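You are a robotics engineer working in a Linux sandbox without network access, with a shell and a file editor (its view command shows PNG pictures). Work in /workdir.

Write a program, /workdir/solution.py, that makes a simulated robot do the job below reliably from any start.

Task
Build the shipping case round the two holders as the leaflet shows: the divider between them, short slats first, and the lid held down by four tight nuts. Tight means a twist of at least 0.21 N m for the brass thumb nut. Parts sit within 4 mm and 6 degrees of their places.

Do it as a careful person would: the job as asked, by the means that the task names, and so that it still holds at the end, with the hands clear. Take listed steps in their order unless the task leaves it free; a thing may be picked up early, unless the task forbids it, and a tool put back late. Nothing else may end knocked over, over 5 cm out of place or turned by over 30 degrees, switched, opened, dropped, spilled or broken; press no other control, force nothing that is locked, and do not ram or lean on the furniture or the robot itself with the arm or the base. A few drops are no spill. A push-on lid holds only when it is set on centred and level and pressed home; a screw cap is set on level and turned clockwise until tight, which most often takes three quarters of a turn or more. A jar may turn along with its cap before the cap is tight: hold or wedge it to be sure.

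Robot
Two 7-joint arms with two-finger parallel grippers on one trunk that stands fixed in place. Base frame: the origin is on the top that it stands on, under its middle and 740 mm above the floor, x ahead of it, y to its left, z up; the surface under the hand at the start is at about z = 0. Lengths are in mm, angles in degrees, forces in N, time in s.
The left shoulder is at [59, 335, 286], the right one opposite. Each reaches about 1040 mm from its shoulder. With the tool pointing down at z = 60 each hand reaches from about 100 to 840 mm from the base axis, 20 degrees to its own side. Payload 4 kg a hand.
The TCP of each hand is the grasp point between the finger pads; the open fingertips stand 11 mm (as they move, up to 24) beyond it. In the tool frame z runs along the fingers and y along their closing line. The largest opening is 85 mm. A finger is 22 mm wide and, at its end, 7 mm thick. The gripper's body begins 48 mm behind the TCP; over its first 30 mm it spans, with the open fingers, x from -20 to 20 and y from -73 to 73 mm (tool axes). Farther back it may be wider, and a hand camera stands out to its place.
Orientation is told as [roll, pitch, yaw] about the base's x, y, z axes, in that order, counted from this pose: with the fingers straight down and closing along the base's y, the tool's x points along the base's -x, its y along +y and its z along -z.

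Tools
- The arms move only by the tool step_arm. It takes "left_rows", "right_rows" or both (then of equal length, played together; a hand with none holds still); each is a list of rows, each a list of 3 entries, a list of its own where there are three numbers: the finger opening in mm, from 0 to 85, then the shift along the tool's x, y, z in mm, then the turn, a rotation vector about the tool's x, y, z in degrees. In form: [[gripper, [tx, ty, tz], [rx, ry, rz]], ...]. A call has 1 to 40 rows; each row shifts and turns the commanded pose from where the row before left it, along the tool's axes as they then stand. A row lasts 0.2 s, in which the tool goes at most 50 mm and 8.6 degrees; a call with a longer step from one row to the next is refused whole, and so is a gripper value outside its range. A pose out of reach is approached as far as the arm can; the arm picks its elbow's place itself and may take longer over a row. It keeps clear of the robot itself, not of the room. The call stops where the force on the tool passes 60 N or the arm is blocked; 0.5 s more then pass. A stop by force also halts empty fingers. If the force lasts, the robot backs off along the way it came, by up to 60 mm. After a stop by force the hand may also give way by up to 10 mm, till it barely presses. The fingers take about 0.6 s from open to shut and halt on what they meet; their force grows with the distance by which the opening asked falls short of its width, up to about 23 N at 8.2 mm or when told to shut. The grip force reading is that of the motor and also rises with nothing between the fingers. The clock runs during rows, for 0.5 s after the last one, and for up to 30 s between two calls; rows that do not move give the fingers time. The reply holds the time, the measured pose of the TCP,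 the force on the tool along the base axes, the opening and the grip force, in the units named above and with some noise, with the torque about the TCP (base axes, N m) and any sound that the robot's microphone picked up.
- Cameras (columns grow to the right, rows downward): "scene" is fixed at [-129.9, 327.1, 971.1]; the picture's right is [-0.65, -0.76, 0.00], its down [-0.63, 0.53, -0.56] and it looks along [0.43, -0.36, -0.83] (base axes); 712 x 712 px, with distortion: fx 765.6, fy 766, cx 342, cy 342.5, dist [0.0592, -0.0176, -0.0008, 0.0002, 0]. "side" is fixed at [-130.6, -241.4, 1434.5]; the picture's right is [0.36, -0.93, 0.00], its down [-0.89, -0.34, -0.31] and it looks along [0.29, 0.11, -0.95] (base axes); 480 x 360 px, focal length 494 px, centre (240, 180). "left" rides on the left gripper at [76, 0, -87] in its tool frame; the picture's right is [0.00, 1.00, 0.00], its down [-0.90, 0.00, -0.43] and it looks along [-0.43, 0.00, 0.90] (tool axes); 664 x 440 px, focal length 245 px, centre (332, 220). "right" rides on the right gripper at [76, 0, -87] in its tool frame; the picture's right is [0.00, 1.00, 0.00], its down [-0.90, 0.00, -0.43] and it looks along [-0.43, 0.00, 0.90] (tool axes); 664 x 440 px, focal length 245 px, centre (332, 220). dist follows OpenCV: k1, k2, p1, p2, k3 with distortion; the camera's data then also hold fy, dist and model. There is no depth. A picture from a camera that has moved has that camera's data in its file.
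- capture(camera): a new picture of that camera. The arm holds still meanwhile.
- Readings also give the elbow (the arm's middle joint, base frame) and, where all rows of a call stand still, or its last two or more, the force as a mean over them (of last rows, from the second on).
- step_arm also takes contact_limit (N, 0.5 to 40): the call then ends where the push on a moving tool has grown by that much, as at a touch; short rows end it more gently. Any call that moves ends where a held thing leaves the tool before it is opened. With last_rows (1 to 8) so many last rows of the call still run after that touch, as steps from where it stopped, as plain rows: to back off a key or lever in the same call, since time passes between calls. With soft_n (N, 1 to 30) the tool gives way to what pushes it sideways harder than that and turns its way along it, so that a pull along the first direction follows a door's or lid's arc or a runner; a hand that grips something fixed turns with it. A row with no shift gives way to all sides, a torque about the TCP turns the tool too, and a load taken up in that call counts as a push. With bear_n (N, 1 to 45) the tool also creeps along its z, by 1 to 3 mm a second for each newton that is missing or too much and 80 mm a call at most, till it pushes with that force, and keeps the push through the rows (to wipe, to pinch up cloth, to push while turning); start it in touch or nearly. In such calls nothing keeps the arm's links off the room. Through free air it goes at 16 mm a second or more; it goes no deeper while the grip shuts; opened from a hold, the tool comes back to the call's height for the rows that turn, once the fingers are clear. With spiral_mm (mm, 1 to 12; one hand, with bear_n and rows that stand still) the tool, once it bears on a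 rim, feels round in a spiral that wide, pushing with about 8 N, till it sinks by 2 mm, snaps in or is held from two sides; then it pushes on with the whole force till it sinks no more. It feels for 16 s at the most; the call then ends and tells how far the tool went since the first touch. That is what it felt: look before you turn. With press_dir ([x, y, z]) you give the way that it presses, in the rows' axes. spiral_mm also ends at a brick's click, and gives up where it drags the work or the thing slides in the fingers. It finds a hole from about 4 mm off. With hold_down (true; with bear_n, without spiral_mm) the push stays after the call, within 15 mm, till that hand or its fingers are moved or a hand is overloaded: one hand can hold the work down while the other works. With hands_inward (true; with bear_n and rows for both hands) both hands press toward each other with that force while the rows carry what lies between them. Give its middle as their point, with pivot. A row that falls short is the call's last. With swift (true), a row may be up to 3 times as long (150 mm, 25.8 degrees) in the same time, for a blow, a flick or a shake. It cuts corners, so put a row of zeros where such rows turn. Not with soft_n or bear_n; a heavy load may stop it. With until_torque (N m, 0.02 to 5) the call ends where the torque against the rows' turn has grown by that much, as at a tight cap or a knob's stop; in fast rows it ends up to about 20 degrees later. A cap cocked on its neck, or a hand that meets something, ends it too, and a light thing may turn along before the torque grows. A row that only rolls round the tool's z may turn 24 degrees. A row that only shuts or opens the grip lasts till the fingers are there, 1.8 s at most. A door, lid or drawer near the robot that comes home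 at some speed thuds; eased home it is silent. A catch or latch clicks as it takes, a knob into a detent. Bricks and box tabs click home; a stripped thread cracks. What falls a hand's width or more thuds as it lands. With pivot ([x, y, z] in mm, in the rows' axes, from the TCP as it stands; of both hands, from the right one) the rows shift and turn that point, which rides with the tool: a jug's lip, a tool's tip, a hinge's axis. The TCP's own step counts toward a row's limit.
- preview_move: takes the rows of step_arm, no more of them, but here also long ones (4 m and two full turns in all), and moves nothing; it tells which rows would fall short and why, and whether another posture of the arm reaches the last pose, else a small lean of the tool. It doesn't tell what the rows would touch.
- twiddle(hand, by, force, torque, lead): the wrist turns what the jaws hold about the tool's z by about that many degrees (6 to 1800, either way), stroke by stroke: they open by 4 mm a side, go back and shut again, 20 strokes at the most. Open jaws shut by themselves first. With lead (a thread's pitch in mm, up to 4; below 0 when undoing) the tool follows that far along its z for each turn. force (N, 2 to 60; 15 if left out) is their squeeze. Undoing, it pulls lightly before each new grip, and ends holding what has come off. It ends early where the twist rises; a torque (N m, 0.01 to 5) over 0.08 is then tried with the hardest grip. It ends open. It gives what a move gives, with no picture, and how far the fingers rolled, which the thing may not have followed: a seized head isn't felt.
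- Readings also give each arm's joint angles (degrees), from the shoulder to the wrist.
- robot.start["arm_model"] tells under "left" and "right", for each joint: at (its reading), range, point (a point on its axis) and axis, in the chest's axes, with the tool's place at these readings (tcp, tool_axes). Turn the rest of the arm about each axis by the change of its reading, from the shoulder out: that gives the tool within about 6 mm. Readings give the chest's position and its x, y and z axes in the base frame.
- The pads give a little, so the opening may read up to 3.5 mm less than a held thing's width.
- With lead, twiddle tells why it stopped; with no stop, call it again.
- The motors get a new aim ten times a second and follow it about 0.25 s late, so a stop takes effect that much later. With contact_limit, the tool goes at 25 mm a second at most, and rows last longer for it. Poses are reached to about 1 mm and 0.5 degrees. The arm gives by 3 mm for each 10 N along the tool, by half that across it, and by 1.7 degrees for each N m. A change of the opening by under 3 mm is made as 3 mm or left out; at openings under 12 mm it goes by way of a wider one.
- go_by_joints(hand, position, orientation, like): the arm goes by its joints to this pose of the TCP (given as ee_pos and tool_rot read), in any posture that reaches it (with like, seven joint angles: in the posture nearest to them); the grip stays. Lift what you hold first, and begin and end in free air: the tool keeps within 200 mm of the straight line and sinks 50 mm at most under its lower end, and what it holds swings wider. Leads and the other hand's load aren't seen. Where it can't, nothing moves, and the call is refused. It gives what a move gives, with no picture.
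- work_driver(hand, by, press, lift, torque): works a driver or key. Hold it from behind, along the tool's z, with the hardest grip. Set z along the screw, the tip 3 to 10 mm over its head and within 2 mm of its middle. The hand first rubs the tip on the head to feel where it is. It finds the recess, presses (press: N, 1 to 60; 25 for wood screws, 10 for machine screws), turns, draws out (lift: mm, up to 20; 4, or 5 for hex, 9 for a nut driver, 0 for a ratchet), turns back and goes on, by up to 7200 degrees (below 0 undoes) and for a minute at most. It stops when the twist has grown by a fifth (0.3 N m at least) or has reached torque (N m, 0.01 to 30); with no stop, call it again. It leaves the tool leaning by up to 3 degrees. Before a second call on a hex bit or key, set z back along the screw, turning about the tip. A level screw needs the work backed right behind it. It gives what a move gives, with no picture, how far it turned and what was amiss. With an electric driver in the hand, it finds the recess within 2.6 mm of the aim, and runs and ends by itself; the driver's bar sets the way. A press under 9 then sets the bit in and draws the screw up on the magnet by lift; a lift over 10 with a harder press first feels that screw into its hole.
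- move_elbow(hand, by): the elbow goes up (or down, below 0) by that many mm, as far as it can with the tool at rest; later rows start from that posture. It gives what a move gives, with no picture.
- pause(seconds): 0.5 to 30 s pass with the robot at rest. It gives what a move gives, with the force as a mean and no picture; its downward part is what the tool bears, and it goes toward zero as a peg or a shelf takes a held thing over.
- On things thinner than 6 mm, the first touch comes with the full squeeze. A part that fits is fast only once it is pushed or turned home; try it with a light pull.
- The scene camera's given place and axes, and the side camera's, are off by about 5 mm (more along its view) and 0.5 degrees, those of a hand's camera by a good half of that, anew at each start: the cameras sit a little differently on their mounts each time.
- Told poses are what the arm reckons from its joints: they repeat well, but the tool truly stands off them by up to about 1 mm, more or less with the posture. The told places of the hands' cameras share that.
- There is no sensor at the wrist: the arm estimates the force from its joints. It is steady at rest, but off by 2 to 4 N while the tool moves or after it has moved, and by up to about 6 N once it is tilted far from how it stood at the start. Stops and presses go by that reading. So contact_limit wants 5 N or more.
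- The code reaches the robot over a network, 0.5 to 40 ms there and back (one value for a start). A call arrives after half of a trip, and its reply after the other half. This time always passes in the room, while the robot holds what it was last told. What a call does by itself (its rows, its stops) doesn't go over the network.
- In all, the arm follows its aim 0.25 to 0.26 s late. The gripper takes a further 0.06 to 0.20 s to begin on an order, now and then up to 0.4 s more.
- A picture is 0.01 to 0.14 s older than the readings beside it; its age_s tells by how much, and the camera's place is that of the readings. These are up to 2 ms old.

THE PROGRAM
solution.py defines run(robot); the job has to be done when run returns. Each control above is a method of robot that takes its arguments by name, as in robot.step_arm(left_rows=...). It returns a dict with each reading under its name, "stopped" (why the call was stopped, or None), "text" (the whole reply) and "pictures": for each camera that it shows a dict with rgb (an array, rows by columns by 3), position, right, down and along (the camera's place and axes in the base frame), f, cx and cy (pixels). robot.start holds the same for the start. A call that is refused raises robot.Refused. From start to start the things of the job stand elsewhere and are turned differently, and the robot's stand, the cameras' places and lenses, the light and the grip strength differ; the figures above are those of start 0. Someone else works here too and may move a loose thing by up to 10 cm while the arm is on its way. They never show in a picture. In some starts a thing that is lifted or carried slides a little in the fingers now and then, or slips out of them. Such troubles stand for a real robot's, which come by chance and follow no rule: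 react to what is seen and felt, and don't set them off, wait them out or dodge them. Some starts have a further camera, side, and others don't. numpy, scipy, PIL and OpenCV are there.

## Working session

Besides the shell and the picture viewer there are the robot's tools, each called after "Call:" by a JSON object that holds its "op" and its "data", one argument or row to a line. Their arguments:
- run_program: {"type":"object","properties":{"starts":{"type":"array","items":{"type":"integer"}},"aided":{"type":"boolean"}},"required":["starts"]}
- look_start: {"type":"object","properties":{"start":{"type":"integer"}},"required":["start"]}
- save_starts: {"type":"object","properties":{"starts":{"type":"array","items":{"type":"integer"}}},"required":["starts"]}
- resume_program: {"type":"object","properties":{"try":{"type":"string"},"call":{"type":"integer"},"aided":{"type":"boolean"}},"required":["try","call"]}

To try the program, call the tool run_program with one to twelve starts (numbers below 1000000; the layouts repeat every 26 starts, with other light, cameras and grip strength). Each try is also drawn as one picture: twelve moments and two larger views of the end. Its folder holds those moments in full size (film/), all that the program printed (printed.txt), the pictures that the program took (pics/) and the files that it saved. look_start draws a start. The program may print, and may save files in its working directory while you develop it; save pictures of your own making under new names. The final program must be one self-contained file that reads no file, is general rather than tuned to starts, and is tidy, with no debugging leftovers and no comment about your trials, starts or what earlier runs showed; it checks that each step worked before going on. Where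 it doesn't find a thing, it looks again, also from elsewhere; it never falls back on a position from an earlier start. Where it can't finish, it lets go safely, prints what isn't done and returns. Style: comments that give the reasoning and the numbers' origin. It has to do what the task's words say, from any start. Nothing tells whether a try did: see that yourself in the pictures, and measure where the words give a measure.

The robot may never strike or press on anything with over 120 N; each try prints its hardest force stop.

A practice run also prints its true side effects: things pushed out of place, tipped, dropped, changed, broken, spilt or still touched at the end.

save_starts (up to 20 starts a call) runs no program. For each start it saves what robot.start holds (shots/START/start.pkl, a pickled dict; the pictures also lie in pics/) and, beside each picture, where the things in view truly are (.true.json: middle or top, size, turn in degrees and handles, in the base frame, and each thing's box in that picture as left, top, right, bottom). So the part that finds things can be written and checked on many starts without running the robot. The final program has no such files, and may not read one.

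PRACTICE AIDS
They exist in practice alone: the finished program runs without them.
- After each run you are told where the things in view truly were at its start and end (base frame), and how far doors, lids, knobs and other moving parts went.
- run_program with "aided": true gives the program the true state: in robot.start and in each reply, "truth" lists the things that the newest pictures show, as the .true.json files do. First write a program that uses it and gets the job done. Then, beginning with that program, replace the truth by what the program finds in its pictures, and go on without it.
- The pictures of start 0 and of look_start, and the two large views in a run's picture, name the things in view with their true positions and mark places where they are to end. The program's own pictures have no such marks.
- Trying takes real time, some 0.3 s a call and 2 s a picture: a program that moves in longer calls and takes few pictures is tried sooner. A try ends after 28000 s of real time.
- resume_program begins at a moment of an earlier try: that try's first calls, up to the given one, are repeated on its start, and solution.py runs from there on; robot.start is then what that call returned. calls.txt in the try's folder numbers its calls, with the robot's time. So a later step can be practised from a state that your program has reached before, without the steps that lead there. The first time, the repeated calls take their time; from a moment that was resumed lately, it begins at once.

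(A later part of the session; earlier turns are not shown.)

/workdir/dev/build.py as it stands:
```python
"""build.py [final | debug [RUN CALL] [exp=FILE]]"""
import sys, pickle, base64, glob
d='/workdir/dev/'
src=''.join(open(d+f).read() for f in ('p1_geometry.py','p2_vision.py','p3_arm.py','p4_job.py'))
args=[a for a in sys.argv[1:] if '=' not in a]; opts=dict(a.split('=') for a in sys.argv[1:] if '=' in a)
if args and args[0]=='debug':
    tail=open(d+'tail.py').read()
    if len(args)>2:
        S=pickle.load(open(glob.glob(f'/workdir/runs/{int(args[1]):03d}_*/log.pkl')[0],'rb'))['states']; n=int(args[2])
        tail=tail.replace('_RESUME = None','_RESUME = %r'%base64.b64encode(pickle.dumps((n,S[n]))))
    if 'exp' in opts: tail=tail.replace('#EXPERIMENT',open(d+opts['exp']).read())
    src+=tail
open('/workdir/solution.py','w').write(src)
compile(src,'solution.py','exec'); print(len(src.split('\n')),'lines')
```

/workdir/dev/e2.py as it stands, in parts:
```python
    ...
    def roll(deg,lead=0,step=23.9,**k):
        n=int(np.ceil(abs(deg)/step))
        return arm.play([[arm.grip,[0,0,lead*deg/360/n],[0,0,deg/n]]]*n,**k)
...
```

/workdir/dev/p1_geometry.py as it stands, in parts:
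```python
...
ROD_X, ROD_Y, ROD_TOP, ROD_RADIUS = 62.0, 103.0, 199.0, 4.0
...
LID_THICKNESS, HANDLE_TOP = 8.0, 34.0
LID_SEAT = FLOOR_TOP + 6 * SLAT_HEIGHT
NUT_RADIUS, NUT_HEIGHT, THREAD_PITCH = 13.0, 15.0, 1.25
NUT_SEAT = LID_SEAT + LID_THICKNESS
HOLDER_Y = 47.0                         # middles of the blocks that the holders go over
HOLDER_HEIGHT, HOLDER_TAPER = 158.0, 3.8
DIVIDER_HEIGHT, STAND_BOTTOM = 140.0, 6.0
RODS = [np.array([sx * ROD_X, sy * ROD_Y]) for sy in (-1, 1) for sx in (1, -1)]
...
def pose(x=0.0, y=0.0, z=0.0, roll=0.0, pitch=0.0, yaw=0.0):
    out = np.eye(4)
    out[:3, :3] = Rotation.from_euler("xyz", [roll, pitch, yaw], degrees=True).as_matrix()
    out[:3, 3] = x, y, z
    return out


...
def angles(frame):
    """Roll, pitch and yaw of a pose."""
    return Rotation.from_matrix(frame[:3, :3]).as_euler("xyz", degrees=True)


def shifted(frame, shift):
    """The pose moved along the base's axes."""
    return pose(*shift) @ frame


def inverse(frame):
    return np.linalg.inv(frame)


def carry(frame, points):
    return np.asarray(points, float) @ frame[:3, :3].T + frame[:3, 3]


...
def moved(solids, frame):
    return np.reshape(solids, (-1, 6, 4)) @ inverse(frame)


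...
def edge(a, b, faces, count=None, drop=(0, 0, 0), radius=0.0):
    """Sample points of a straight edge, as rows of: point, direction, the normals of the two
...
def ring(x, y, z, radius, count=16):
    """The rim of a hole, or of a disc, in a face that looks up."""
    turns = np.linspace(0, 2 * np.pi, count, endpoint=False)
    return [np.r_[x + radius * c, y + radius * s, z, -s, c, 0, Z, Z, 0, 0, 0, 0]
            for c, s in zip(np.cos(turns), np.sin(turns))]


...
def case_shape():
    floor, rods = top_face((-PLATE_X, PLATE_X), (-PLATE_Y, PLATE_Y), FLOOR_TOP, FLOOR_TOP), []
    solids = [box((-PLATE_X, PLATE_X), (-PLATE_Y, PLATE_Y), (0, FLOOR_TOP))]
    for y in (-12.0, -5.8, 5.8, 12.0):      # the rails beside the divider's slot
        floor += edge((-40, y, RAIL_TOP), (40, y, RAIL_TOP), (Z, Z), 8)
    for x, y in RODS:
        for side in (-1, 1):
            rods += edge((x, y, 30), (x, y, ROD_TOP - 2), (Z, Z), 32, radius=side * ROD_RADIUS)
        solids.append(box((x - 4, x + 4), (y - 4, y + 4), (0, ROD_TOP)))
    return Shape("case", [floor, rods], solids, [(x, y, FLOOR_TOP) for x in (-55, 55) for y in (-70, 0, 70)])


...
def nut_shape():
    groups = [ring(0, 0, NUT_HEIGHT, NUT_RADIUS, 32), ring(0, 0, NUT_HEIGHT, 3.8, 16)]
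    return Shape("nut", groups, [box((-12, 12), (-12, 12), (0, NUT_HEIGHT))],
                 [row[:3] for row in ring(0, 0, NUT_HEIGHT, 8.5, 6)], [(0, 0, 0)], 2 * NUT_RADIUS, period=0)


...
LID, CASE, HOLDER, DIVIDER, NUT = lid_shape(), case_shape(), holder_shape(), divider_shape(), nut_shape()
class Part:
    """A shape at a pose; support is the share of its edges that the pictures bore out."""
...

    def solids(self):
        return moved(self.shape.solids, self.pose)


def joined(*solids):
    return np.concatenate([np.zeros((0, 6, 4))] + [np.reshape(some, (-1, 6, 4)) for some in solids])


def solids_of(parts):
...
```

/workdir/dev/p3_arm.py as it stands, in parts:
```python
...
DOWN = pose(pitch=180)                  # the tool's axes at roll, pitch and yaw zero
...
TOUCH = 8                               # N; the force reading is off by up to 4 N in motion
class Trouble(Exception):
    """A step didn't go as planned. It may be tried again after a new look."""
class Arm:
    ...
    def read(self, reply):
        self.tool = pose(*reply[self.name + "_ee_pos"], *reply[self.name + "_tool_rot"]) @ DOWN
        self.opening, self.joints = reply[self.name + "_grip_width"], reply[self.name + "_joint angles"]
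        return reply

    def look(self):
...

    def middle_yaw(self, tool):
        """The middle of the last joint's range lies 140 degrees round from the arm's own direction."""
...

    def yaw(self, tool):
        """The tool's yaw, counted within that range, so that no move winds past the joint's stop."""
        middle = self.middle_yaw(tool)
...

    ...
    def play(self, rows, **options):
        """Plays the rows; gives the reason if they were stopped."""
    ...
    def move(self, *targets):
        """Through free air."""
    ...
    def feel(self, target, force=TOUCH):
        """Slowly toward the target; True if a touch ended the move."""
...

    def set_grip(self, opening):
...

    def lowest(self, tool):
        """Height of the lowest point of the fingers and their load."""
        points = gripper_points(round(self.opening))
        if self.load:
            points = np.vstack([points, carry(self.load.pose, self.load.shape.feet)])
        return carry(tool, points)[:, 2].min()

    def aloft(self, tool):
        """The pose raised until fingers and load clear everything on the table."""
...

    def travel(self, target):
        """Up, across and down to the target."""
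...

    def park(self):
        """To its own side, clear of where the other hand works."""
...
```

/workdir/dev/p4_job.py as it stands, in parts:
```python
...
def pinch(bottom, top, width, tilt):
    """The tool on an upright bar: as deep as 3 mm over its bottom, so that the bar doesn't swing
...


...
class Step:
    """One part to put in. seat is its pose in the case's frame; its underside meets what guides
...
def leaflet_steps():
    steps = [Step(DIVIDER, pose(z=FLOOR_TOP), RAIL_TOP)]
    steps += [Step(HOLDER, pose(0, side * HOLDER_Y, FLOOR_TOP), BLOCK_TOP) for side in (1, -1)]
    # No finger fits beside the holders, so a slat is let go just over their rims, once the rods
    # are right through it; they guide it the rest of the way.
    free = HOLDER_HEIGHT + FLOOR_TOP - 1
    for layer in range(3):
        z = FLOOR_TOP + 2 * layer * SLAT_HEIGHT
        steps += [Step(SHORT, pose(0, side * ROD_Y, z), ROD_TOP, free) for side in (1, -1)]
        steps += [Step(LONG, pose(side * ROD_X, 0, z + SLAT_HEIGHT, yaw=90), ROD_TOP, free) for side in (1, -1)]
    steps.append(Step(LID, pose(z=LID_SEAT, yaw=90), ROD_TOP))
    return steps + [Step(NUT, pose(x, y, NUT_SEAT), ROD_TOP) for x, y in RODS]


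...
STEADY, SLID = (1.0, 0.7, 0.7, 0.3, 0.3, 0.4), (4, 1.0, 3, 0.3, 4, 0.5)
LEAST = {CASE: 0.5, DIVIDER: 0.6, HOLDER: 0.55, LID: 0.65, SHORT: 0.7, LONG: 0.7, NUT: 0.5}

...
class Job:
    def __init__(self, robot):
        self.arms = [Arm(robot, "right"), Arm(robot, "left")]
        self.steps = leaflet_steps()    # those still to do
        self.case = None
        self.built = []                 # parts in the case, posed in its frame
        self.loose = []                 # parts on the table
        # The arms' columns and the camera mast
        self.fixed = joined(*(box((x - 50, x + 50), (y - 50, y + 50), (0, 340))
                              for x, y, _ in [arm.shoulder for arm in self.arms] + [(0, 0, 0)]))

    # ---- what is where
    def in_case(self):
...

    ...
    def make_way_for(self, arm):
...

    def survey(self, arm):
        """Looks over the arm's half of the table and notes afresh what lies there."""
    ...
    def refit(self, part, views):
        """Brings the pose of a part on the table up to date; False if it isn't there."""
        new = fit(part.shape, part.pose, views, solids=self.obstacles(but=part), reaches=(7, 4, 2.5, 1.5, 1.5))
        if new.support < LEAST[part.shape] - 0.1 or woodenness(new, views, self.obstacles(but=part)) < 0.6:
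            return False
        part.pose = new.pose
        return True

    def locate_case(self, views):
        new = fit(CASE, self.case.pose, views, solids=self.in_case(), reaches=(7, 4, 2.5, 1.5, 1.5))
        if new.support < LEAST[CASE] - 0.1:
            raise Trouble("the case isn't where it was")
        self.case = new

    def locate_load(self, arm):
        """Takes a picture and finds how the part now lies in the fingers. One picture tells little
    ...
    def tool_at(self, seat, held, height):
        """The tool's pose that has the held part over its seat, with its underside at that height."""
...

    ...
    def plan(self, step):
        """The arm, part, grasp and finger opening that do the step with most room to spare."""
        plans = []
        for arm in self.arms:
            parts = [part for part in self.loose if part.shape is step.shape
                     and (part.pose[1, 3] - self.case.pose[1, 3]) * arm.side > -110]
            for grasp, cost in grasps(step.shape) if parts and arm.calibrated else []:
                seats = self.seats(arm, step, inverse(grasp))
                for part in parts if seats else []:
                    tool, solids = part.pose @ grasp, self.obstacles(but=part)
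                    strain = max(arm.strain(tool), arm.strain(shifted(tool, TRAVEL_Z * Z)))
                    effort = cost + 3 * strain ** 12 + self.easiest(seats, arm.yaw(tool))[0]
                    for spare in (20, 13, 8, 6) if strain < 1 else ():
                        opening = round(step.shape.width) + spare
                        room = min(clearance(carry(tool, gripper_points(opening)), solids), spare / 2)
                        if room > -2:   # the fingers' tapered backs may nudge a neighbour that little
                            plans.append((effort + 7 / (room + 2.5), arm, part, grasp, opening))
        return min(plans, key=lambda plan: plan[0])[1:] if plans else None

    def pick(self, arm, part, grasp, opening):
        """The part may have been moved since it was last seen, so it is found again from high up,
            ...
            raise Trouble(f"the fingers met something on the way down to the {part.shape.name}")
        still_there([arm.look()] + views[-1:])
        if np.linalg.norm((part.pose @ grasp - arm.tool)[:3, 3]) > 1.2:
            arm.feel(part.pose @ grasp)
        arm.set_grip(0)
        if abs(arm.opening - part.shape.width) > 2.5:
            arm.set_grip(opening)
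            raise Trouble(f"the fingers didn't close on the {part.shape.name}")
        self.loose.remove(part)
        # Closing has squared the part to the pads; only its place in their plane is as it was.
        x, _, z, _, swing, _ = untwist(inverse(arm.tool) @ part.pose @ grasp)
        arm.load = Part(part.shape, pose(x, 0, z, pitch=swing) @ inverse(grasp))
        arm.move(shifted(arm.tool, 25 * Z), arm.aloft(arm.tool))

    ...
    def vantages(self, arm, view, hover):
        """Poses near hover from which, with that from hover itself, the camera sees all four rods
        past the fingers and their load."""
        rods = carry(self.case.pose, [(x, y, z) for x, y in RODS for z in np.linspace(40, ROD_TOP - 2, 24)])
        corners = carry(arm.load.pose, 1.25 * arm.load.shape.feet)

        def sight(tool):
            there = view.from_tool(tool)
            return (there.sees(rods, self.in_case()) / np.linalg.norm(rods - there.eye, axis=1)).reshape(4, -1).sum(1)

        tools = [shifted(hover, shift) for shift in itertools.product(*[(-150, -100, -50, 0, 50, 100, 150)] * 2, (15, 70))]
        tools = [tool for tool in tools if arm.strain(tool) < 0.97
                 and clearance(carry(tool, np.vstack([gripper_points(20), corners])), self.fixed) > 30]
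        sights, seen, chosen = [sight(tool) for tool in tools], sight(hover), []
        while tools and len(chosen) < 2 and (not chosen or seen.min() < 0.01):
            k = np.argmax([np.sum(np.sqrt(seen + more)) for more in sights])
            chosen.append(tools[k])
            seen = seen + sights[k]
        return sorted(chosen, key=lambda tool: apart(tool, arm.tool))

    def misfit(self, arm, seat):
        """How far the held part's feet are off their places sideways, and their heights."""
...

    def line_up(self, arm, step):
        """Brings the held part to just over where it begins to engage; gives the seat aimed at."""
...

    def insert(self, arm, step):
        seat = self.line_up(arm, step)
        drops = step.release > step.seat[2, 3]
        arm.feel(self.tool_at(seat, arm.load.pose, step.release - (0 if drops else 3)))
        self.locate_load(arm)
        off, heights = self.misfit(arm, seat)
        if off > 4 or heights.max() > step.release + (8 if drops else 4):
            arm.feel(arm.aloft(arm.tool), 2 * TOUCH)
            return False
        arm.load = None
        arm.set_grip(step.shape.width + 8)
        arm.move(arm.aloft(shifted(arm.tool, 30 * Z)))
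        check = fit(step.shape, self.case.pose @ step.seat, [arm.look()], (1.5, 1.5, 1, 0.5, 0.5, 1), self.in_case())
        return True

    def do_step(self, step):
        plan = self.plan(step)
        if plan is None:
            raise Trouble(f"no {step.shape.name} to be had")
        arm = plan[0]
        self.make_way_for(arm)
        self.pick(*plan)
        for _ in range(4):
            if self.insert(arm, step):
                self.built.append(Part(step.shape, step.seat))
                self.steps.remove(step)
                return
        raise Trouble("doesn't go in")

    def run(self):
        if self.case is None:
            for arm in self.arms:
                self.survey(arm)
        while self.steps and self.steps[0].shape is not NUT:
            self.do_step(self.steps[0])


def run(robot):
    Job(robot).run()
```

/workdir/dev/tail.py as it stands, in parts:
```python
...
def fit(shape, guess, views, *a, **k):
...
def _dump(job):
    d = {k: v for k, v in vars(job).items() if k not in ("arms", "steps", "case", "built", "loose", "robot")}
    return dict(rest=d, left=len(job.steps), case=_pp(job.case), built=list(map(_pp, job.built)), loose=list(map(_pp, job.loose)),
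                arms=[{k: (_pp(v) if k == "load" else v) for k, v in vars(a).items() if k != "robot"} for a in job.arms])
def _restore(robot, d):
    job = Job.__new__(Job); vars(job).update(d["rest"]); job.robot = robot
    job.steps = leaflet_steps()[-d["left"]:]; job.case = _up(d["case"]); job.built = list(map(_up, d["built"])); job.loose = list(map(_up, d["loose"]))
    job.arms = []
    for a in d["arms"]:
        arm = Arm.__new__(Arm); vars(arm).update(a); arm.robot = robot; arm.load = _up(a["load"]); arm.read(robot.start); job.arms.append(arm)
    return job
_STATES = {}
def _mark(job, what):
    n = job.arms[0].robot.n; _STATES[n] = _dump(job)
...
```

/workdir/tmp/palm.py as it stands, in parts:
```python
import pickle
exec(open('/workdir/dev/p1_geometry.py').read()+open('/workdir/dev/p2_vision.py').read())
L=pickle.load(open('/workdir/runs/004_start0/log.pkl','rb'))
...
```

View /workdir/tmp/a.jpg

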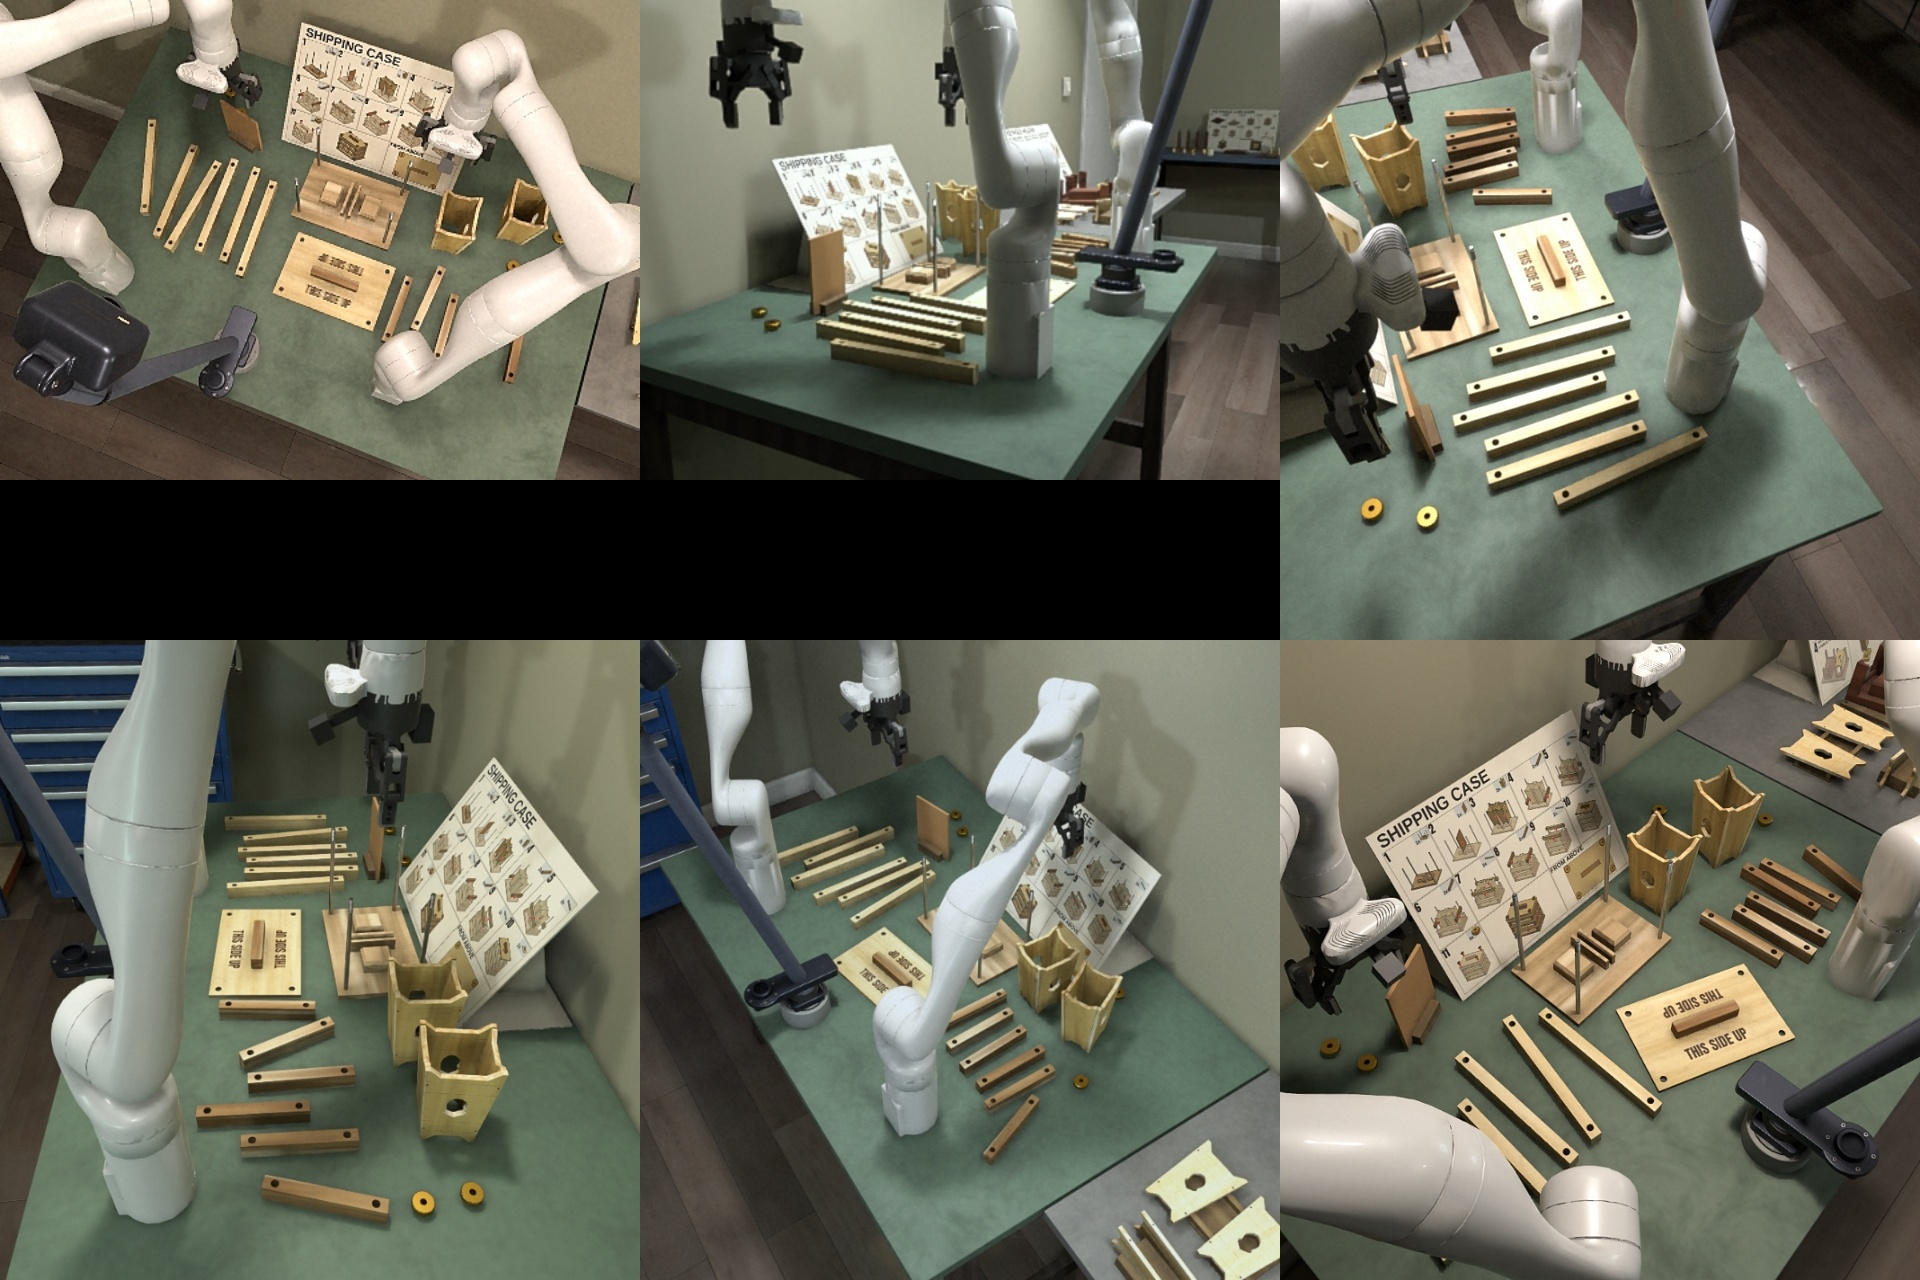

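```bash
cd /workdir && python3 - <<'E'
import re
def sub(f,a,b,n=1):
    s=open(f).read(); assert s.count(a)>=1,(f,a); open(f,'w').write(s.replace(a,b,n))
g='dev/p1_geometry.py'
sub(g,'''        for side in (-1, 1):
            rods += edge((x, y, 30), (x, y, ROD_TOP - 2), (Z, Z), 32, radius=side * ROD_RADIUS)
''','''        for side in (-1, 1):            # the tips are sampled densely: under the lid nothing else shows
            rods += edge((x, y, 30), (x, y, NUT_SEAT), (Z, Z), 28, radius=side * ROD_RADIUS)
            rods += edge((x, y, NUT_SEAT + 3), (x, y, ROD_TOP), (Z, Z), 6, radius=side * ROD_RADIUS)
        rods += ring(x, y, ROD_TOP, ROD_RADIUS - 1, 12)
''')
sub(g,'ring(0, 0, NUT_HEIGHT, 3.8, 16)','ring(0, 0, NUT_HEIGHT, 4.1, 16)')
sub(g,'''NUT_SEAT = LID_SEAT + LID_THICKNESS
''','''NUT_SEAT = LID_SEAT + LID_THICKNESS
THREAD_TOP = 190.0                      # a nut slides over the rod's plain tip down to here
''')
sub(g,'''    def solids(self):
        return moved(self.shape.solids, self.pose)
''','''    def solids(self):
        return moved(self.shape.solids, self.pose)

    def resting(self):
        """Its pose set flat on the table, so that a fit's small errors don't add up from look to look."""
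        x, y, _ = carry(self.pose, self.shape.edges[:, :3].mean(axis=0) * Z)
        return pose(x, y, self.shape.rest, yaw=angles(self.pose)[2])
''')
a='dev/p3_arm.py'
sub(a,'''    def lowest(self, tool):''','''    def roll(self, turn, lead=0.0, **options):
        """Turns the tool about its own z, following a thread of that lead; True if it was stopped."""
        count = int(np.ceil(abs(turn) / 23.9))
        return self.play([[self.grip, [0, 0, lead * turn / 360 / count], [0, 0, turn / count]]] * count,
                         **options) is not None

    def lowest(self, tool):''')
j='dev/p4_job.py'
sub(j,'[Step(NUT, pose(x, y, NUT_SEAT), ROD_TOP) for x, y in RODS]','[Step(NUT, pose(x, y, NUT_SEAT), ROD_TOP, THREAD_TOP) for x, y in RODS]')
sub(j,'new = fit(part.shape, part.pose, views, solids','new = fit(part.shape, part.resting(), views, solids')
sub(j,'new = fit(CASE, self.case.pose, views','new = fit(CASE, self.case.resting(), views')
sub(j,'seen.min() < 0.01','seen.min() < 0.02')
s=open(j).read()
i=s.index('    def insert(self')
s=s[:i]+'''    def insert(self, arm, step):
        """Lowers the held part onto what guides it and lets go; False if it didn't engage."""
        seat = self.line_up(arm, step)
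        drops = step.release > step.seat[2, 3]
        arm.feel(self.tool_at(seat, arm.load.pose, step.release - (0 if drops else 3)))
        self.locate_load(arm)
        off, heights = self.misfit(arm, seat)
        if off > 4 or heights.max() > step.release + (5 if step.shape is NUT else 8 if drops else 4):
            arm.feel(arm.aloft(arm.tool), 2 * TOUCH)
            return False
        arm.load = None
        arm.set_grip(step.shape.width + 8)
        arm.move(arm.aloft(shifted(arm.tool, 30 * Z)))
        check = fit(step.shape, self.case.pose @ shifted(step.seat, (THREAD_TOP - NUT_SEAT) * Z * (step.shape is NUT)), [arm.look()], (1.5, 1.5, 1, 0.5, 0.5, 1), self.in_case())
        return True

    # ---- the nuts

    @staticmethod
    def holds_fast(arm):
        """Turns the nut with the full grip, in small steps. Once it stands still, its corners (it is 2 mm
        wider over them, every 45 degrees) force the pads apart: then it has had all the twist that
        the fingers can give. Gives the greatest twist read, or None if the nut just turned on."""
        idle, twists = arm.twist, []
        arm.set_grip(0)
        narrowest = arm.opening
        for _ in range(14):
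            arm.roll(6, THREAD_PITCH)
            twists.append(arm.twist - idle)
            if arm.opening > narrowest + 1.2:
                return max(twists)
            narrowest = min(narrowest, arm.opening)
        return None

    def screw_on(self, arm, seat, turns):
        """Runs the nut at this seat down by about that many turns and tightens it. Strokes as
        long as the wrist's range take less than half of twiddle's time."""
        over = self.case.pose @ seat @ pinch(0.5, NUT_HEIGHT, NUT.width, 0)
        first_yaw = arm.middle_yaw(over) + STROKE / 2 + 8 * arm.side
        over = pose(*over[:3, 3], yaw=first_yaw) @ DOWN
        arm.grip = NUT.width + 9
        arm.travel(shifted(over, 35 * Z))
        rose = False
        for stroke in range(12):
            if arm.feel(over):
                raise Trouble("the fingers met something beside the nut")
            if rose or stroke * STROKE >= 360 * turns - STROKE / 2:
                twist_read = self.holds_fast(arm)
                if twist_read is not None:
                    break
            else:
                arm.set_grip(0)
            if abs(arm.opening - NUT.width - 1) > 3:
                raise Trouble("the nut isn't on its rod")
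            # The twist reading is noisy by up to 0.2 N m, so nothing less can end a stroke.
            rose = arm.roll(STROKE - (first_yaw - arm.yaw(arm.tool)), THREAD_PITCH, until_torque=0.25)
            arm.set_grip(NUT.width + 9)
            arm.roll(-((first_yaw - arm.yaw(arm.tool)) % 360))
        else:
            raise Trouble("the nut doesn't get tight")
        arm.set_grip(NUT.width + 9)
        arm.move(shifted(arm.tool, 35 * Z))
        check = fit(NUT, self.case.pose @ seat, [arm.look()], (1.5, 1.5, 3, 0.5, 0.5, 1))
        print(f"nut tight, twist {twist_read:.2f} N m")

    # ---- the whole job

    def do_step(self, step):
        plan = self.plan(step)
        if plan is None:
            raise Trouble(f"no {step.shape.name} to be had")
        arm = self.busy = plan[0]
        self.make_way_for(arm)
        self.pick(*plan)
        if not any(self.insert(arm, step) for _ in range(4)):
            raise Trouble(f"the {step.shape.name} doesn't go in")
        if step.shape is NUT:
            self.screw_on(arm, step.seat, (THREAD_TOP - NUT_SEAT) / THREAD_PITCH)
        self.built.append(Part(step.shape, step.seat))
        self.steps.remove(step)
        if step.shape is LID:
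            self.stale = list(self.arms)

    def put_back(self, arm):
        """Sets the held part down where it was taken from."""
        tool = self.taken_from @ inverse(arm.load.pose)
        arm.travel(shifted(tool, 35 * Z))
        arm.feel(shifted(tool, -2 * Z))
        width, arm.load = arm.load.shape.width, None
        arm.set_grip(width + 8)

    def recover(self):
        """Empties the hands and lifts them, ready for a new look round."""
        self.setbacks += 1
        self.stale = sorted(self.arms, key=lambda arm: arm is not self.busy)
        for arm in self.arms:
            if arm.load:
                self.put_back(arm)
            if arm.opening < 3:
                arm.set_grip(20)
            arm.feel(arm.aloft(arm.tool), 3 * TOUCH)

    def attempt(self):
        try:
            while self.stale:
                self.survey(self.stale[0])
                del self.stale[0]
            self.do_step(self.steps[0])
        except Trouble as trouble:
            print(f"Looking again: {trouble}.")
            self.recover()

    def run(self):
        while self.steps and self.setbacks < 12:
            self.attempt()
        for arm in self.arms:
            arm.park()


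def run(robot):
    Job(robot).run()
'''
open(j,'w').write(s)
sub(j,'''        self.loose = []                 # parts on the table
''','''        self.loose = []                 # parts on the table
        self.stale = list(self.arms)    # the arms whose half of the table wants a new look
        self.busy, self.taken_from = None, None
        self.setbacks = 0
''')
sub(j,'''        self.loose.remove(part)
''','''        self.loose.remove(part)
        self.taken_from = part.pose
''')
sub(j,'''LEAST = {''','''STROKE = 330
LEAST = {''')
sub(j,'''                    for spare in (20''','''                    effort += 2 * (step.shape is NUT and step.seat[1, 3] * arm.side < 0)    # each hand its own rods
                    for spare in (20''')
sub(a,'''        return reply
''','''        self.twist = -float(np.dot(reply[self.name + "_moment"], self.tool[:3, 2]))    # against a clockwise turn
        return reply
''')
t='dev/tail.py'
sub(t,'''"built", "loose", "robot")}''','''"built", "loose", "robot", "stale", "busy")}
    d["stale"] = [job.arms.index(a) for a in job.stale]; d["busy"] = job.busy and job.arms.index(job.busy)''')
sub(t,'''job.arms.append(arm)
''','''job.arms.append(arm)
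    job.stale = [job.arms[k] for k in getattr(job, "stale", [0, 1])]; job.busy = None if getattr(job, "busy", None) is None else job.arms[job.busy]
    job.setbacks = 0
''')
E
cat > dev/nonuts.py <<'E'
def experiment(job):
    while job.steps[0].shape is not NUT and job.setbacks < 4: job.attempt()
E
python3 dev/build.py debug exp=nonuts.py
```

```text
1272 lines
```

Call:
{"op": "run_program", "data": {
  "starts": [1,2,3,4,5,6]
}}

```text
start 1: the program ran to its end; ended at 566 s after 358 calls; force stops 0; side effects: none; picture: runs/017_start1/film.png
truly, at the start (base frame, mm): case floor middle [398.0, 6.0, 99.0], turned -87.0 degrees; short slat middle [204.0, -176.0, 14.0], turned -19.0 degrees; short slat middle [248.0, -253.0, 14.0], turned 1.0 degrees; long slat middle [225.0, 176.0, 14.0], turned -2.0 degrees; long slat middle [275.0, 230.0, 14.0], turned -3.0 degrees; short slat middle [238.0, -294.0, 14.0], turned 4.0 degrees; short slat middle [218.0, -345.0, 14.0], turned -1.0 degrees; long slat middle [306.0, 272.0, 14.0], turned -1.0 degrees; long slat middle [272.0, 323.0, 14.0], turned 0.0 degrees; short slat middle [213.0, -386.0, 14.0], turned 0.0 degrees; short slat middle [197.0, -449.0, 14.0], turned -13.0 degrees; long slat middle [282.0, 372.0, 14.0], turned 0.0 degrees; long slat middle [204.0, 421.0, 14.0], turned 5.0 degrees; waxed holder middle [407.0, -243.0, 79.0], turned -76.0 degrees; waxed holder middle [532.0, -362.0, 79.0], turned -93.0 degrees; card divider middle [468.0, 262.0, 76.0], turned -87.0 degrees
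truly, at the end (base frame, mm): case floor middle [398.0, 6.0, 99.0], turned -87.0 degrees; short slat middle [393.0, 109.0, 26.0], turned -177.0 degrees; short slat middle [393.0, 110.0, 80.0], turned -177.0 degrees; long slat middle [460.0, 9.0, 53.0], turned 93.0 degrees; long slat middle [336.0, 4.0, 53.0], turned 93.0 degrees; short slat middle [403.0, -96.0, 26.0], turned 3.0 degrees; short slat middle [218.0, -345.0, 14.0], turned -1.0 degrees; long slat middle [306.0, 272.0, 14.0], turned -1.0 degrees; long slat middle [272.0, 323.0, 14.0], turned 0.0 degrees; short slat middle [213.0, -386.0, 14.0], turned 0.0 degrees; short slat middle [198.0, -451.0, 14.0], turned -13.0 degrees; long slat middle [282.0, 372.0, 14.0], turned 0.0 degrees; long slat middle [204.0, 421.0, 14.0], turned 5.0 degrees; waxed holder middle [400.0, -40.0, 91.0], turned -87.0 degrees; waxed holder middle [397.0, 53.0, 91.0], turned -87.0 degrees; card divider middle [399.0, 6.0, 82.0], turned 3.0 degrees
Looking again: the short slat isn't where it was.
Looking again: the right hand didn't get where it was sent: out of reach.
Looking again: the right hand didn't get where it was sent: out of reach.
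Looking again: the right hand didn't get where it was sent: out of reach.
end: real 760 s, robot 566 s, 358 calls, 12 steps left

start 2: the program ran to its end; ended at 776 s after 526 calls; force stops 0; side effects: none; picture: runs/017_start2/film.png
truly, at the start (base frame, mm): case floor middle [405.0, 90.0, 99.0], turned -90.0 degrees; short slat middle [210.0, -51.0, 14.0], turned -7.0 degrees; short slat middle [238.0, -124.0, 14.0], turned 22.0 degrees; long slat middle [264.0, 288.0, 14.0], turned 1.0 degrees; long slat middle [299.0, 331.0, 14.0], turned -3.0 degrees; short slat middle [252.0, -193.0, 14.0], turned 0.0 degrees; short slat middle [182.0, -244.0, 14.0], turned -2.0 degrees; long slat middle [305.0, 375.0, 14.0], turned 0.0 degrees; long slat middle [287.0, 416.0, 14.0], turned -1.0 degrees; short slat middle [241.0, -295.0, 14.0], turned -2.0 degrees; short slat middle [264.0, -373.0, 14.0], turned -17.0 degrees; long slat middle [300.0, 476.0, 14.0], turned 5.0 degrees; long slat middle [258.0, 551.0, 14.0], turned -3.0 degrees; waxed holder middle [430.0, -144.0, 79.0], turned -94.0 degrees; waxed holder middle [442.0, -270.0, 79.0], turned -99.0 degrees; card divider middle [456.0, 351.0, 76.0], turned -90.0 degrees
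truly, at the end (base frame, mm): case floor middle [405.0, 90.0, 99.0], turned -90.0 degrees; short slat middle [404.0, -13.0, 26.0], turned 0.0 degrees; short slat middle [406.0, -13.0, 80.0], turned 0.0 degrees; long slat middle [343.0, 89.0, 53.0], turned 90.0 degrees; long slat middle [467.0, 91.0, 53.0], turned 90.0 degrees; short slat middle [405.0, 193.0, 26.0], turned -180.0 degrees; short slat middle [404.0, 194.0, 134.0], turned -180.0 degrees; long slat middle [467.0, 90.0, 107.0], turned 90.0 degrees; long slat middle [342.0, 91.0, 161.0], turned 90.0 degrees; short slat middle [406.0, -13.0, 134.0], turned 0.0 degrees; short slat middle [405.0, 192.0, 80.0], turned 180.0 degrees; long slat middle [343.0, 91.0, 107.0], turned 90.0 degrees; long slat middle [466.0, 91.0, 161.0], turned -90.0 degrees; waxed holder middle [404.0, 45.0, 91.0], turned -90.0 degrees; waxed holder middle [404.0, 138.0, 91.0], turned -89.0 degrees; card divider middle [404.0, 90.0, 82.0], turned 0.0 degrees
Looking again: the left hand didn't get where it was sent: out of reach.
Looking again: the holder doesn't go in.
Looking again: the holder isn't where it was.
end: real 1242 s, robot 776 s, 526 calls, 4 steps left

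start 3: the program ran to its end; ended at 471 s after 334 calls; force stops 0; side effects: none; picture: runs/017_start3/film.png
truly, at the start (base frame, mm): case floor middle [400.0, -25.0, 99.0], turned -88.0 degrees; short slat middle [282.0, -198.0, 14.0], turned 0.0 degrees; short slat middle [265.0, -248.0, 14.0], turned 2.0 degrees; long slat middle [305.0, 166.0, 14.0], turned 9.0 degrees; long slat middle [312.0, 221.0, 14.0], turned 1.0 degrees; short slat middle [261.0, -300.0, 14.0], turned 4.0 degrees; short slat middle [265.0, -355.0, 14.0], turned 1.0 degrees; long slat middle [270.0, 258.0, 14.0], turned -1.0 degrees; long slat middle [248.0, 331.0, 14.0], turned -2.0 degrees; short slat middle [253.0, -401.0, 14.0], turned 0.0 degrees; short slat middle [192.0, -463.0, 14.0], turned 20.0 degrees; long slat middle [300.0, 371.0, 14.0], turned 0.0 degrees; long slat middle [226.0, 422.0, 14.0], turned -2.0 degrees; waxed holder middle [427.0, -237.0, 79.0], turned -92.0 degrees; waxed holder middle [440.0, -357.0, 79.0], turned -65.0 degrees; card divider middle [471.0, 265.0, 76.0], turned -75.0 degrees
truly, at the end (base frame, mm): case floor middle [400.0, -25.0, 99.0], turned -88.0 degrees; short slat middle [402.0, -127.0, 26.0], turned 2.0 degrees; short slat middle [396.0, 78.0, 26.0], turned -178.0 degrees; long slat middle [463.0, -23.0, 53.0], turned 92.0 degrees; long slat middle [462.0, -23.0, 107.0], turned 92.0 degrees; short slat middle [398.0, 78.0, 80.0], turned -178.0 degrees; short slat middle [404.0, -128.0, 80.0], turned 1.0 degrees; long slat middle [339.0, -27.0, 53.0], turned 91.0 degrees; long slat middle [248.0, 331.0, 14.0], turned -2.0 degrees; short slat middle [398.0, 79.0, 134.0], turned -178.0 degrees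; short slat middle [240.0, -338.0, 9.0], turned 3.0 degrees; long slat middle [339.0, -27.0, 107.0], turned 92.0 degrees; long slat middle [226.0, 422.0, 14.0], turned -2.0 degrees; waxed holder middle [399.0, 23.0, 91.0], turned -88.0 degrees; waxed holder middle [400.0, -71.0, 91.0], turned -88.0 degrees; card divider middle [399.0, -25.0, 82.0], turned 2.0 degrees
          ~~~^^^^^^^^^^^^^^^^^^^^^^^^^^^^^^^^^^^^^^^^^^
  File "solution.py", line 1110, in <genexpr>
    if not any(self.insert(arm, step) for _ in range(4)):
               ~~~~~~~~~~~^^^^^^^^^^^
  File "solution.py", line 1248, in g
    _mark(self, "%s, %d steps left, next %s" % (name, len(self.steps), self.steps[0].shape.name if self.steps else "")); return f(self, *a, **k)
                                                                                                                                ~^^^^^^^^^^^^^^^
  File "solution.py", line 1038, in insert
    seat = self.line_up(arm, step)
  File "solution.py", line 1020, in line_up
    arm.travel(tool)
    ~~~~~~~~~~^^^^^^
  File "solution.py", line 739, in travel
    self.move(*(self.aloft(tool) for tool in (self.tool, target) if self.lowest(tool) < TRAVEL_Z - 3), target)
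    ~~~~~~~~~^^^^^^^^^^^^^^^^^^^^^^^^^^^^^^^^^^^^^^^^^^^^^^^^^^^^^^^^^^^^^^^^^^^^^^^^^^^^^^^^^^^^^^^^^^^^^^^^^
  File "solution.py", line 697, in move
    raise Trouble(f"the {self.name} hand didn't get where it was sent: {stopped or 'out of reach'}")
<run_path>.Trouble: the right hand didn't get where it was sent: stopped in row 8 (right hand): the arm was blocked; the commanded pose is now the measured one

During handling of the above exception, another exception occurred:

Traceback (most recent call last):
  File "solution.py", line 1265, in run
    experiment(job)
    ~~~~~~~~~~^^^^^
  File "solution.py", line 1256, in experiment
    while job.steps[0].shape is not NUT and job.setbacks < 4: job.attempt()
                                                              ~~~~~~~~~~~^^
  File "solution.py", line 1146, in attempt
    self.recover()
    ~~~~~~~~~~~~^^
  File "solution.py", line 1133, in recover
    self.put_back(arm)
    ~~~~~~~~~~~~~^^^^^
  File "solution.py", line 1122, in put_back
    arm.travel(shifted(tool, 35 * Z))
    ~~~~~~~~~~^^^^^^^^^^^^^^^^^^^^^^^
  File "solution.py", line 739, in travel
    self.move(*(self.aloft(tool) for tool in (self.tool, target) if self.lowest(tool) < TRAVEL_Z - 3), target)
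    ~~~~~~~~~^^^^^^^^^^^^^^^^^^^^^^^^^^^^^^^^^^^^^^^^^^^^^^^^^^^^^^^^^^^^^^^^^^^^^^^^^^^^^^^^^^^^^^^^^^^^^^^^^
  File "solution.py", line 692, in move
    stopped = self.play(self.rows(targets, 47))
  File "solution.py", line 681, in play
    raise Trouble(f"the {name} slipped out of the fingers")
<run_path>.Trouble: the short slat slipped out of the fingers
end: real 691 s, robot 471 s, 334 calls, 8 steps left

start 4: the program ran to its end; ended at 478 s after 383 calls; force stops 0; side effects: none; picture: runs/017_start4/film.png
truly, at the start (base frame, mm): case floor middle [405.0, -60.0, 99.0], turned -90.0 degrees; short slat middle [241.0, -255.0, 14.0], turned 3.0 degrees; short slat middle [206.0, -301.0, 14.0], turned 2.0 degrees; long slat middle [263.0, 86.0, 14.0], turned -1.0 degrees; long slat middle [297.0, 155.0, 14.0], turned -12.0 degrees; short slat middle [207.0, -345.0, 14.0], turned 4.0 degrees; short slat middle [252.0, -392.0, 14.0], turned 0.0 degrees; long slat middle [300.0, 223.0, 14.0], turned 0.0 degrees; long slat middle [239.0, 276.0, 14.0], turned -2.0 degrees; short slat middle [236.0, -429.0, 14.0], turned 3.0 degrees; short slat middle [194.0, -496.0, 14.0], turned -12.0 degrees; long slat middle [272.0, 328.0, 14.0], turned -1.0 degrees; long slat middle [330.0, 406.0, 14.0], turned -5.0 degrees; waxed holder middle [408.0, -236.0, 79.0], turned -88.0 degrees; waxed holder middle [401.0, -405.0, 79.0], turned -105.0 degrees; card divider middle [515.0, 220.0, 76.0], turned -65.0 degrees
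truly, at the end (base frame, mm): case floor middle [405.0, -60.0, 99.0], turned -90.0 degrees; short slat middle [404.0, 43.0, 26.0], turned 180.0 degrees; short slat middle [405.0, 44.0, 80.0], turned -180.0 degrees; long slat middle [344.0, -60.0, 161.0], turned 90.0 degrees; long slat middle [466.0, -59.0, 53.0], turned 90.0 degrees; short slat middle [406.0, -163.0, 26.0], turned 0.0 degrees; short slat middle [404.0, -164.0, 80.0], turned 0.0 degrees; long slat middle [344.0, -61.0, 53.0], turned 90.0 degrees; long slat middle [468.0, -60.0, 107.0], turned 90.0 degrees; short slat middle [406.0, 42.0, 134.0], turned -180.0 degrees; short slat middle [405.0, -164.0, 134.0], turned 0.0 degrees; long slat middle [343.0, -60.0, 107.0], turned 90.0 degrees; long slat middle [467.0, -59.0, 161.0], turned 91.0 degrees; waxed holder middle [405.0, -12.0, 91.0], turned -90.0 degrees; waxed holder middle [404.0, -108.0, 91.0], turned -90.0 degrees; card divider middle [407.0, -60.0, 82.0], turned 0.0 degrees
end: real 727 s, robot 478 s, 383 calls, 4 steps left

start 5: the program ran to its end; ended at 540 s after 410 calls; force stops 0; side effects: none; picture: runs/017_start5/film.png
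truly, at the start (base frame, mm): case floor middle [405.0, -10.0, 99.0], turned -90.0 degrees; short slat middle [222.0, -173.0, 14.0], turned 12.0 degrees; short slat middle [251.0, -258.0, 14.0], turned 1.0 degrees; long slat middle [307.0, 177.0, 14.0], turned -1.0 degrees; long slat middle [290.0, 224.0, 14.0], turned -6.0 degrees; short slat middle [245.0, -302.0, 14.0], turned -1.0 degrees; short slat middle [225.0, -344.0, 14.0], turned 5.0 degrees; long slat middle [259.0, 277.0, 14.0], turned -1.0 degrees; long slat middle [313.0, 323.0, 14.0], turned 1.0 degrees; short slat middle [268.0, -400.0, 14.0], turned -3.0 degrees; short slat middle [205.0, -471.0, 14.0], turned 1.0 degrees; long slat middle [247.0, 364.0, 14.0], turned -3.0 degrees; long slat middle [289.0, 439.0, 14.0], turned -2.0 degrees; waxed holder middle [412.0, -218.0, 79.0], turned -17.0 degrees; waxed holder middle [506.0, -378.0, 79.0], turned -90.0 degrees; card divider middle [479.0, 255.0, 76.0], turned -111.0 degrees
truly, at the end (base frame, mm): case floor middle [405.0, -10.0, 99.0], turned -90.0 degrees; short slat middle [405.0, 93.0, 26.0], turned 180.0 degrees; short slat middle [405.0, -114.0, 26.0], turned 0.0 degrees; long slat middle [468.0, -10.0, 53.0], turned 90.0 degrees; long slat middle [343.0, -11.0, 53.0], turned 90.0 degrees; short slat middle [406.0, -113.0, 80.0], turned 0.0 degrees; short slat middle [406.0, 92.0, 134.0], turned 180.0 degrees; long slat middle [468.0, -10.0, 107.0], turned 90.0 degrees; long slat middle [467.0, -11.0, 161.0], turned 90.0 degrees; short slat middle [405.0, 93.0, 80.0], turned -179.0 degrees; short slat middle [405.0, -114.0, 134.0], turned 0.0 degrees; long slat middle [344.0, -10.0, 107.0], turned 90.0 degrees; long slat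 middle [344.0, -10.0, 161.0], turned 90.0 degrees; waxed holder middle [406.0, -58.0, 91.0], turned 90.0 degrees; waxed holder middle [404.0, 36.0, 91.0], turned -90.0 degrees; card divider middle [404.0, -10.0, 82.0], turned -180.0 degrees
Looking again: the short slat isn't where it was.
end: real 791 s, robot 540 s, 410 calls, 4 steps left

start 6: the program ran to its end; ended at 268 s after 137 calls; force stops 0; side effects: none; picture: runs/017_start6/film.png
truly, at the start (base frame, mm): case floor middle [405.0, -10.0, 99.0], turned -90.0 degrees; short slat middle [224.0, -192.0, 14.0], turned -10.0 degrees; short slat middle [234.0, -246.0, 14.0], turned 3.0 degrees; long slat middle [216.0, 152.0, 14.0], turned -7.0 degrees; long slat middle [299.0, 220.0, 14.0], turned -3.0 degrees; short slat middle [226.0, -299.0, 14.0], turned -2.0 degrees; short slat middle [209.0, -351.0, 14.0], turned -1.0 degrees; long slat middle [220.0, 268.0, 14.0], turned 0.0 degrees; long slat middle [250.0, 322.0, 14.0], turned 4.0 degrees; short slat middle [230.0, -393.0, 14.0], turned 1.0 degrees; short slat middle [249.0, -461.0, 14.0], turned -4.0 degrees; long slat middle [315.0, 384.0, 14.0], turned -1.0 degrees; long slat middle [371.0, 475.0, 14.0], turned 1.0 degrees; waxed holder middle [420.0, -242.0, 79.0], turned -64.0 degrees; waxed holder middle [450.0, -378.0, 79.0], turned -90.0 degrees; card divider middle [461.0, 262.0, 76.0], turned -88.0 degrees
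truly, at the end (base frame, mm): case floor middle [405.0, -10.0, 99.0], turned -90.0 degrees; short slat middle [224.0, -192.0, 14.0], turned -10.0 degrees; short slat middle [234.0, -246.0, 14.0], turned 3.0 degrees; long slat middle [216.0, 152.0, 14.0], turned -7.0 degrees; long slat middle [299.0, 220.0, 14.0], turned -3.0 degrees; short slat middle [226.0, -299.0, 14.0], turned -2.0 degrees; short slat middle [209.0, -351.0, 14.0], turned -1.0 degrees; long slat middle [220.0, 268.0, 14.0], turned 0.0 degrees; long slat middle [250.0, 322.0, 14.0], turned 4.0 degrees; short slat middle [230.0, -393.0, 14.0], turned 1.0 degrees; short slat middle [249.0, -461.0, 14.0], turned -4.0 degrees; long slat middle [315.0, 384.0, 14.0], turned -1.0 degrees; long slat middle [371.0, 475.0, 14.0], turned 1.0 degrees; waxed holder middle [420.0, -242.0, 79.0], turned -64.0 degrees; waxed holder middle [450.0, -378.0, 79.0], turned -90.0 degrees; card divider middle [404.0, -10.0, 82.0], turned 0.0 degrees
Looking again: no holder to be had.
Looking again: no holder to be had.
Looking again: no holder to be had.
Looking again: no holder to be had.
end: real 376 s, robot 268 s, 137 calls, 19 steps left
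```

```bash
cd /workdir; for d in runs/01[7-9]* runs/02[0-2]*; do echo $d; grep "!!\|SLID\|Error\|calibrate" $d/log.txt | cut -c1-200; done
```

```text
runs/017_start1
   calibrate [-1.26 -2.28  1.    0.31 -0.05  0.29] 68
   calibrate [ 1.25  2.2   7.24 -0.12  0.11 -0.13] 76
!! TROUBLE the short slat isn't where it was
   SLID to (-5.7 -0.1 30.7 | 180.0 -18.6 0.1) s1.00
!! TROUBLE the right hand didn't get where it was sent: out of reach
!! TROUBLE the right hand didn't get where it was sent: out of reach
!! TROUBLE the right hand didn't get where it was sent: out of reach
runs/017_start2
   calibrate [ 0.56 -0.31  3.32  0.06 -0.21  0.29] 65
!! TROUBLE the left hand didn't get where it was sent: out of reach
   calibrate [ 1.81  2.11 -4.28 -0.08 -0.12 -0.02] 74
!! TROUBLE the holder doesn't go in
!! TROUBLE the holder isn't where it was
   SLID to (10.5 -26.0 151.7 | -176.1 -4.2 179.9) s0.91
   SLID to (-37.1 26.3 143.8 | 176.2 14.4 -179.9) s0.77
   SLID to (-35.6 26.2 145.0 | 176.2 13.7 -179.7) s0.95
   SLID to (-5.6 0.2 32.3 | 179.9 19.7 179.7) s0.98
   SLID to (-5.3 0.1 30.0 | 180.0 19.8 180.0) s0.82
   SLID to (-11.6 0.1 32.4 | -179.9 -35.7 -0.1) s0.88
   SLID to (-12.1 0.2 30.5 | -180.0 -32.8 -0.0) s0.94
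   SLID to (0.4 0.7 30.2 | 179.9 0.3 180.0) s0.98
runs/017_start3
   calibrate [-1.2  -4.64 -5.42  0.06  0.18  0.04] 68
   calibrate [ 1.07 -0.91  6.38 -0.33 -0.03  0.1 ] 72
!! TROUBLE the divider isn't where it was
   SLID to (-6.4 0.4 30.5 | -180.0 22.8 -179.9) s0.85
   SLID to (-5.9 0.4 28.4 | -180.0 20.4 -179.9) s0.94
!! TROUBLE the right hand didn't get where it was sent: stopped in row 8 (right hand): the arm was blocked; the commanded pose is now the measured one
!! TROUBLE the short slat slipped out of the fingers
runs/017_start4
   calibrate [ 0.52 -2.78  0.21 -0.12 -0.15  0.04] 66
   calibrate [-1.3  -0.84  1.6  -0.04 -0.01  0.02] 71
   SLID to (-2.4 -0.5 138.2 | 179.7 0.5 179.7) s0.98
   SLID to (-7.8 0.3 33.0 | 179.9 26.4 179.9) s0.84
   SLID to (-5.5 0.2 31.5 | 179.9 22.6 179.8) s0.88
runs/017_start5
   calibrate [-0.99 -2.96 -4.03 -0.04  0.1  -0.07] 67
   calibrate [ 2.13  3.98  4.63  0.43  0.17 -0.06] 75
!! TROUBLE the short slat isn't where it was
runs/017_start6
   calibrate [ 0.75 -0.13 -4.16  0.3   0.14  0.01] 41
   calibrate [-4.82  2.37  2.18  0.21  0.06  0.11] 65
!! TROUBLE no holder to be had
!! TROUBLE no holder to be had
!! TROUBLE no holder to be had
!! TROUBLE no holder to be had
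runs/02[0-2]*grep: runs/02[0-2]*/log.txt: No such file or directory
```

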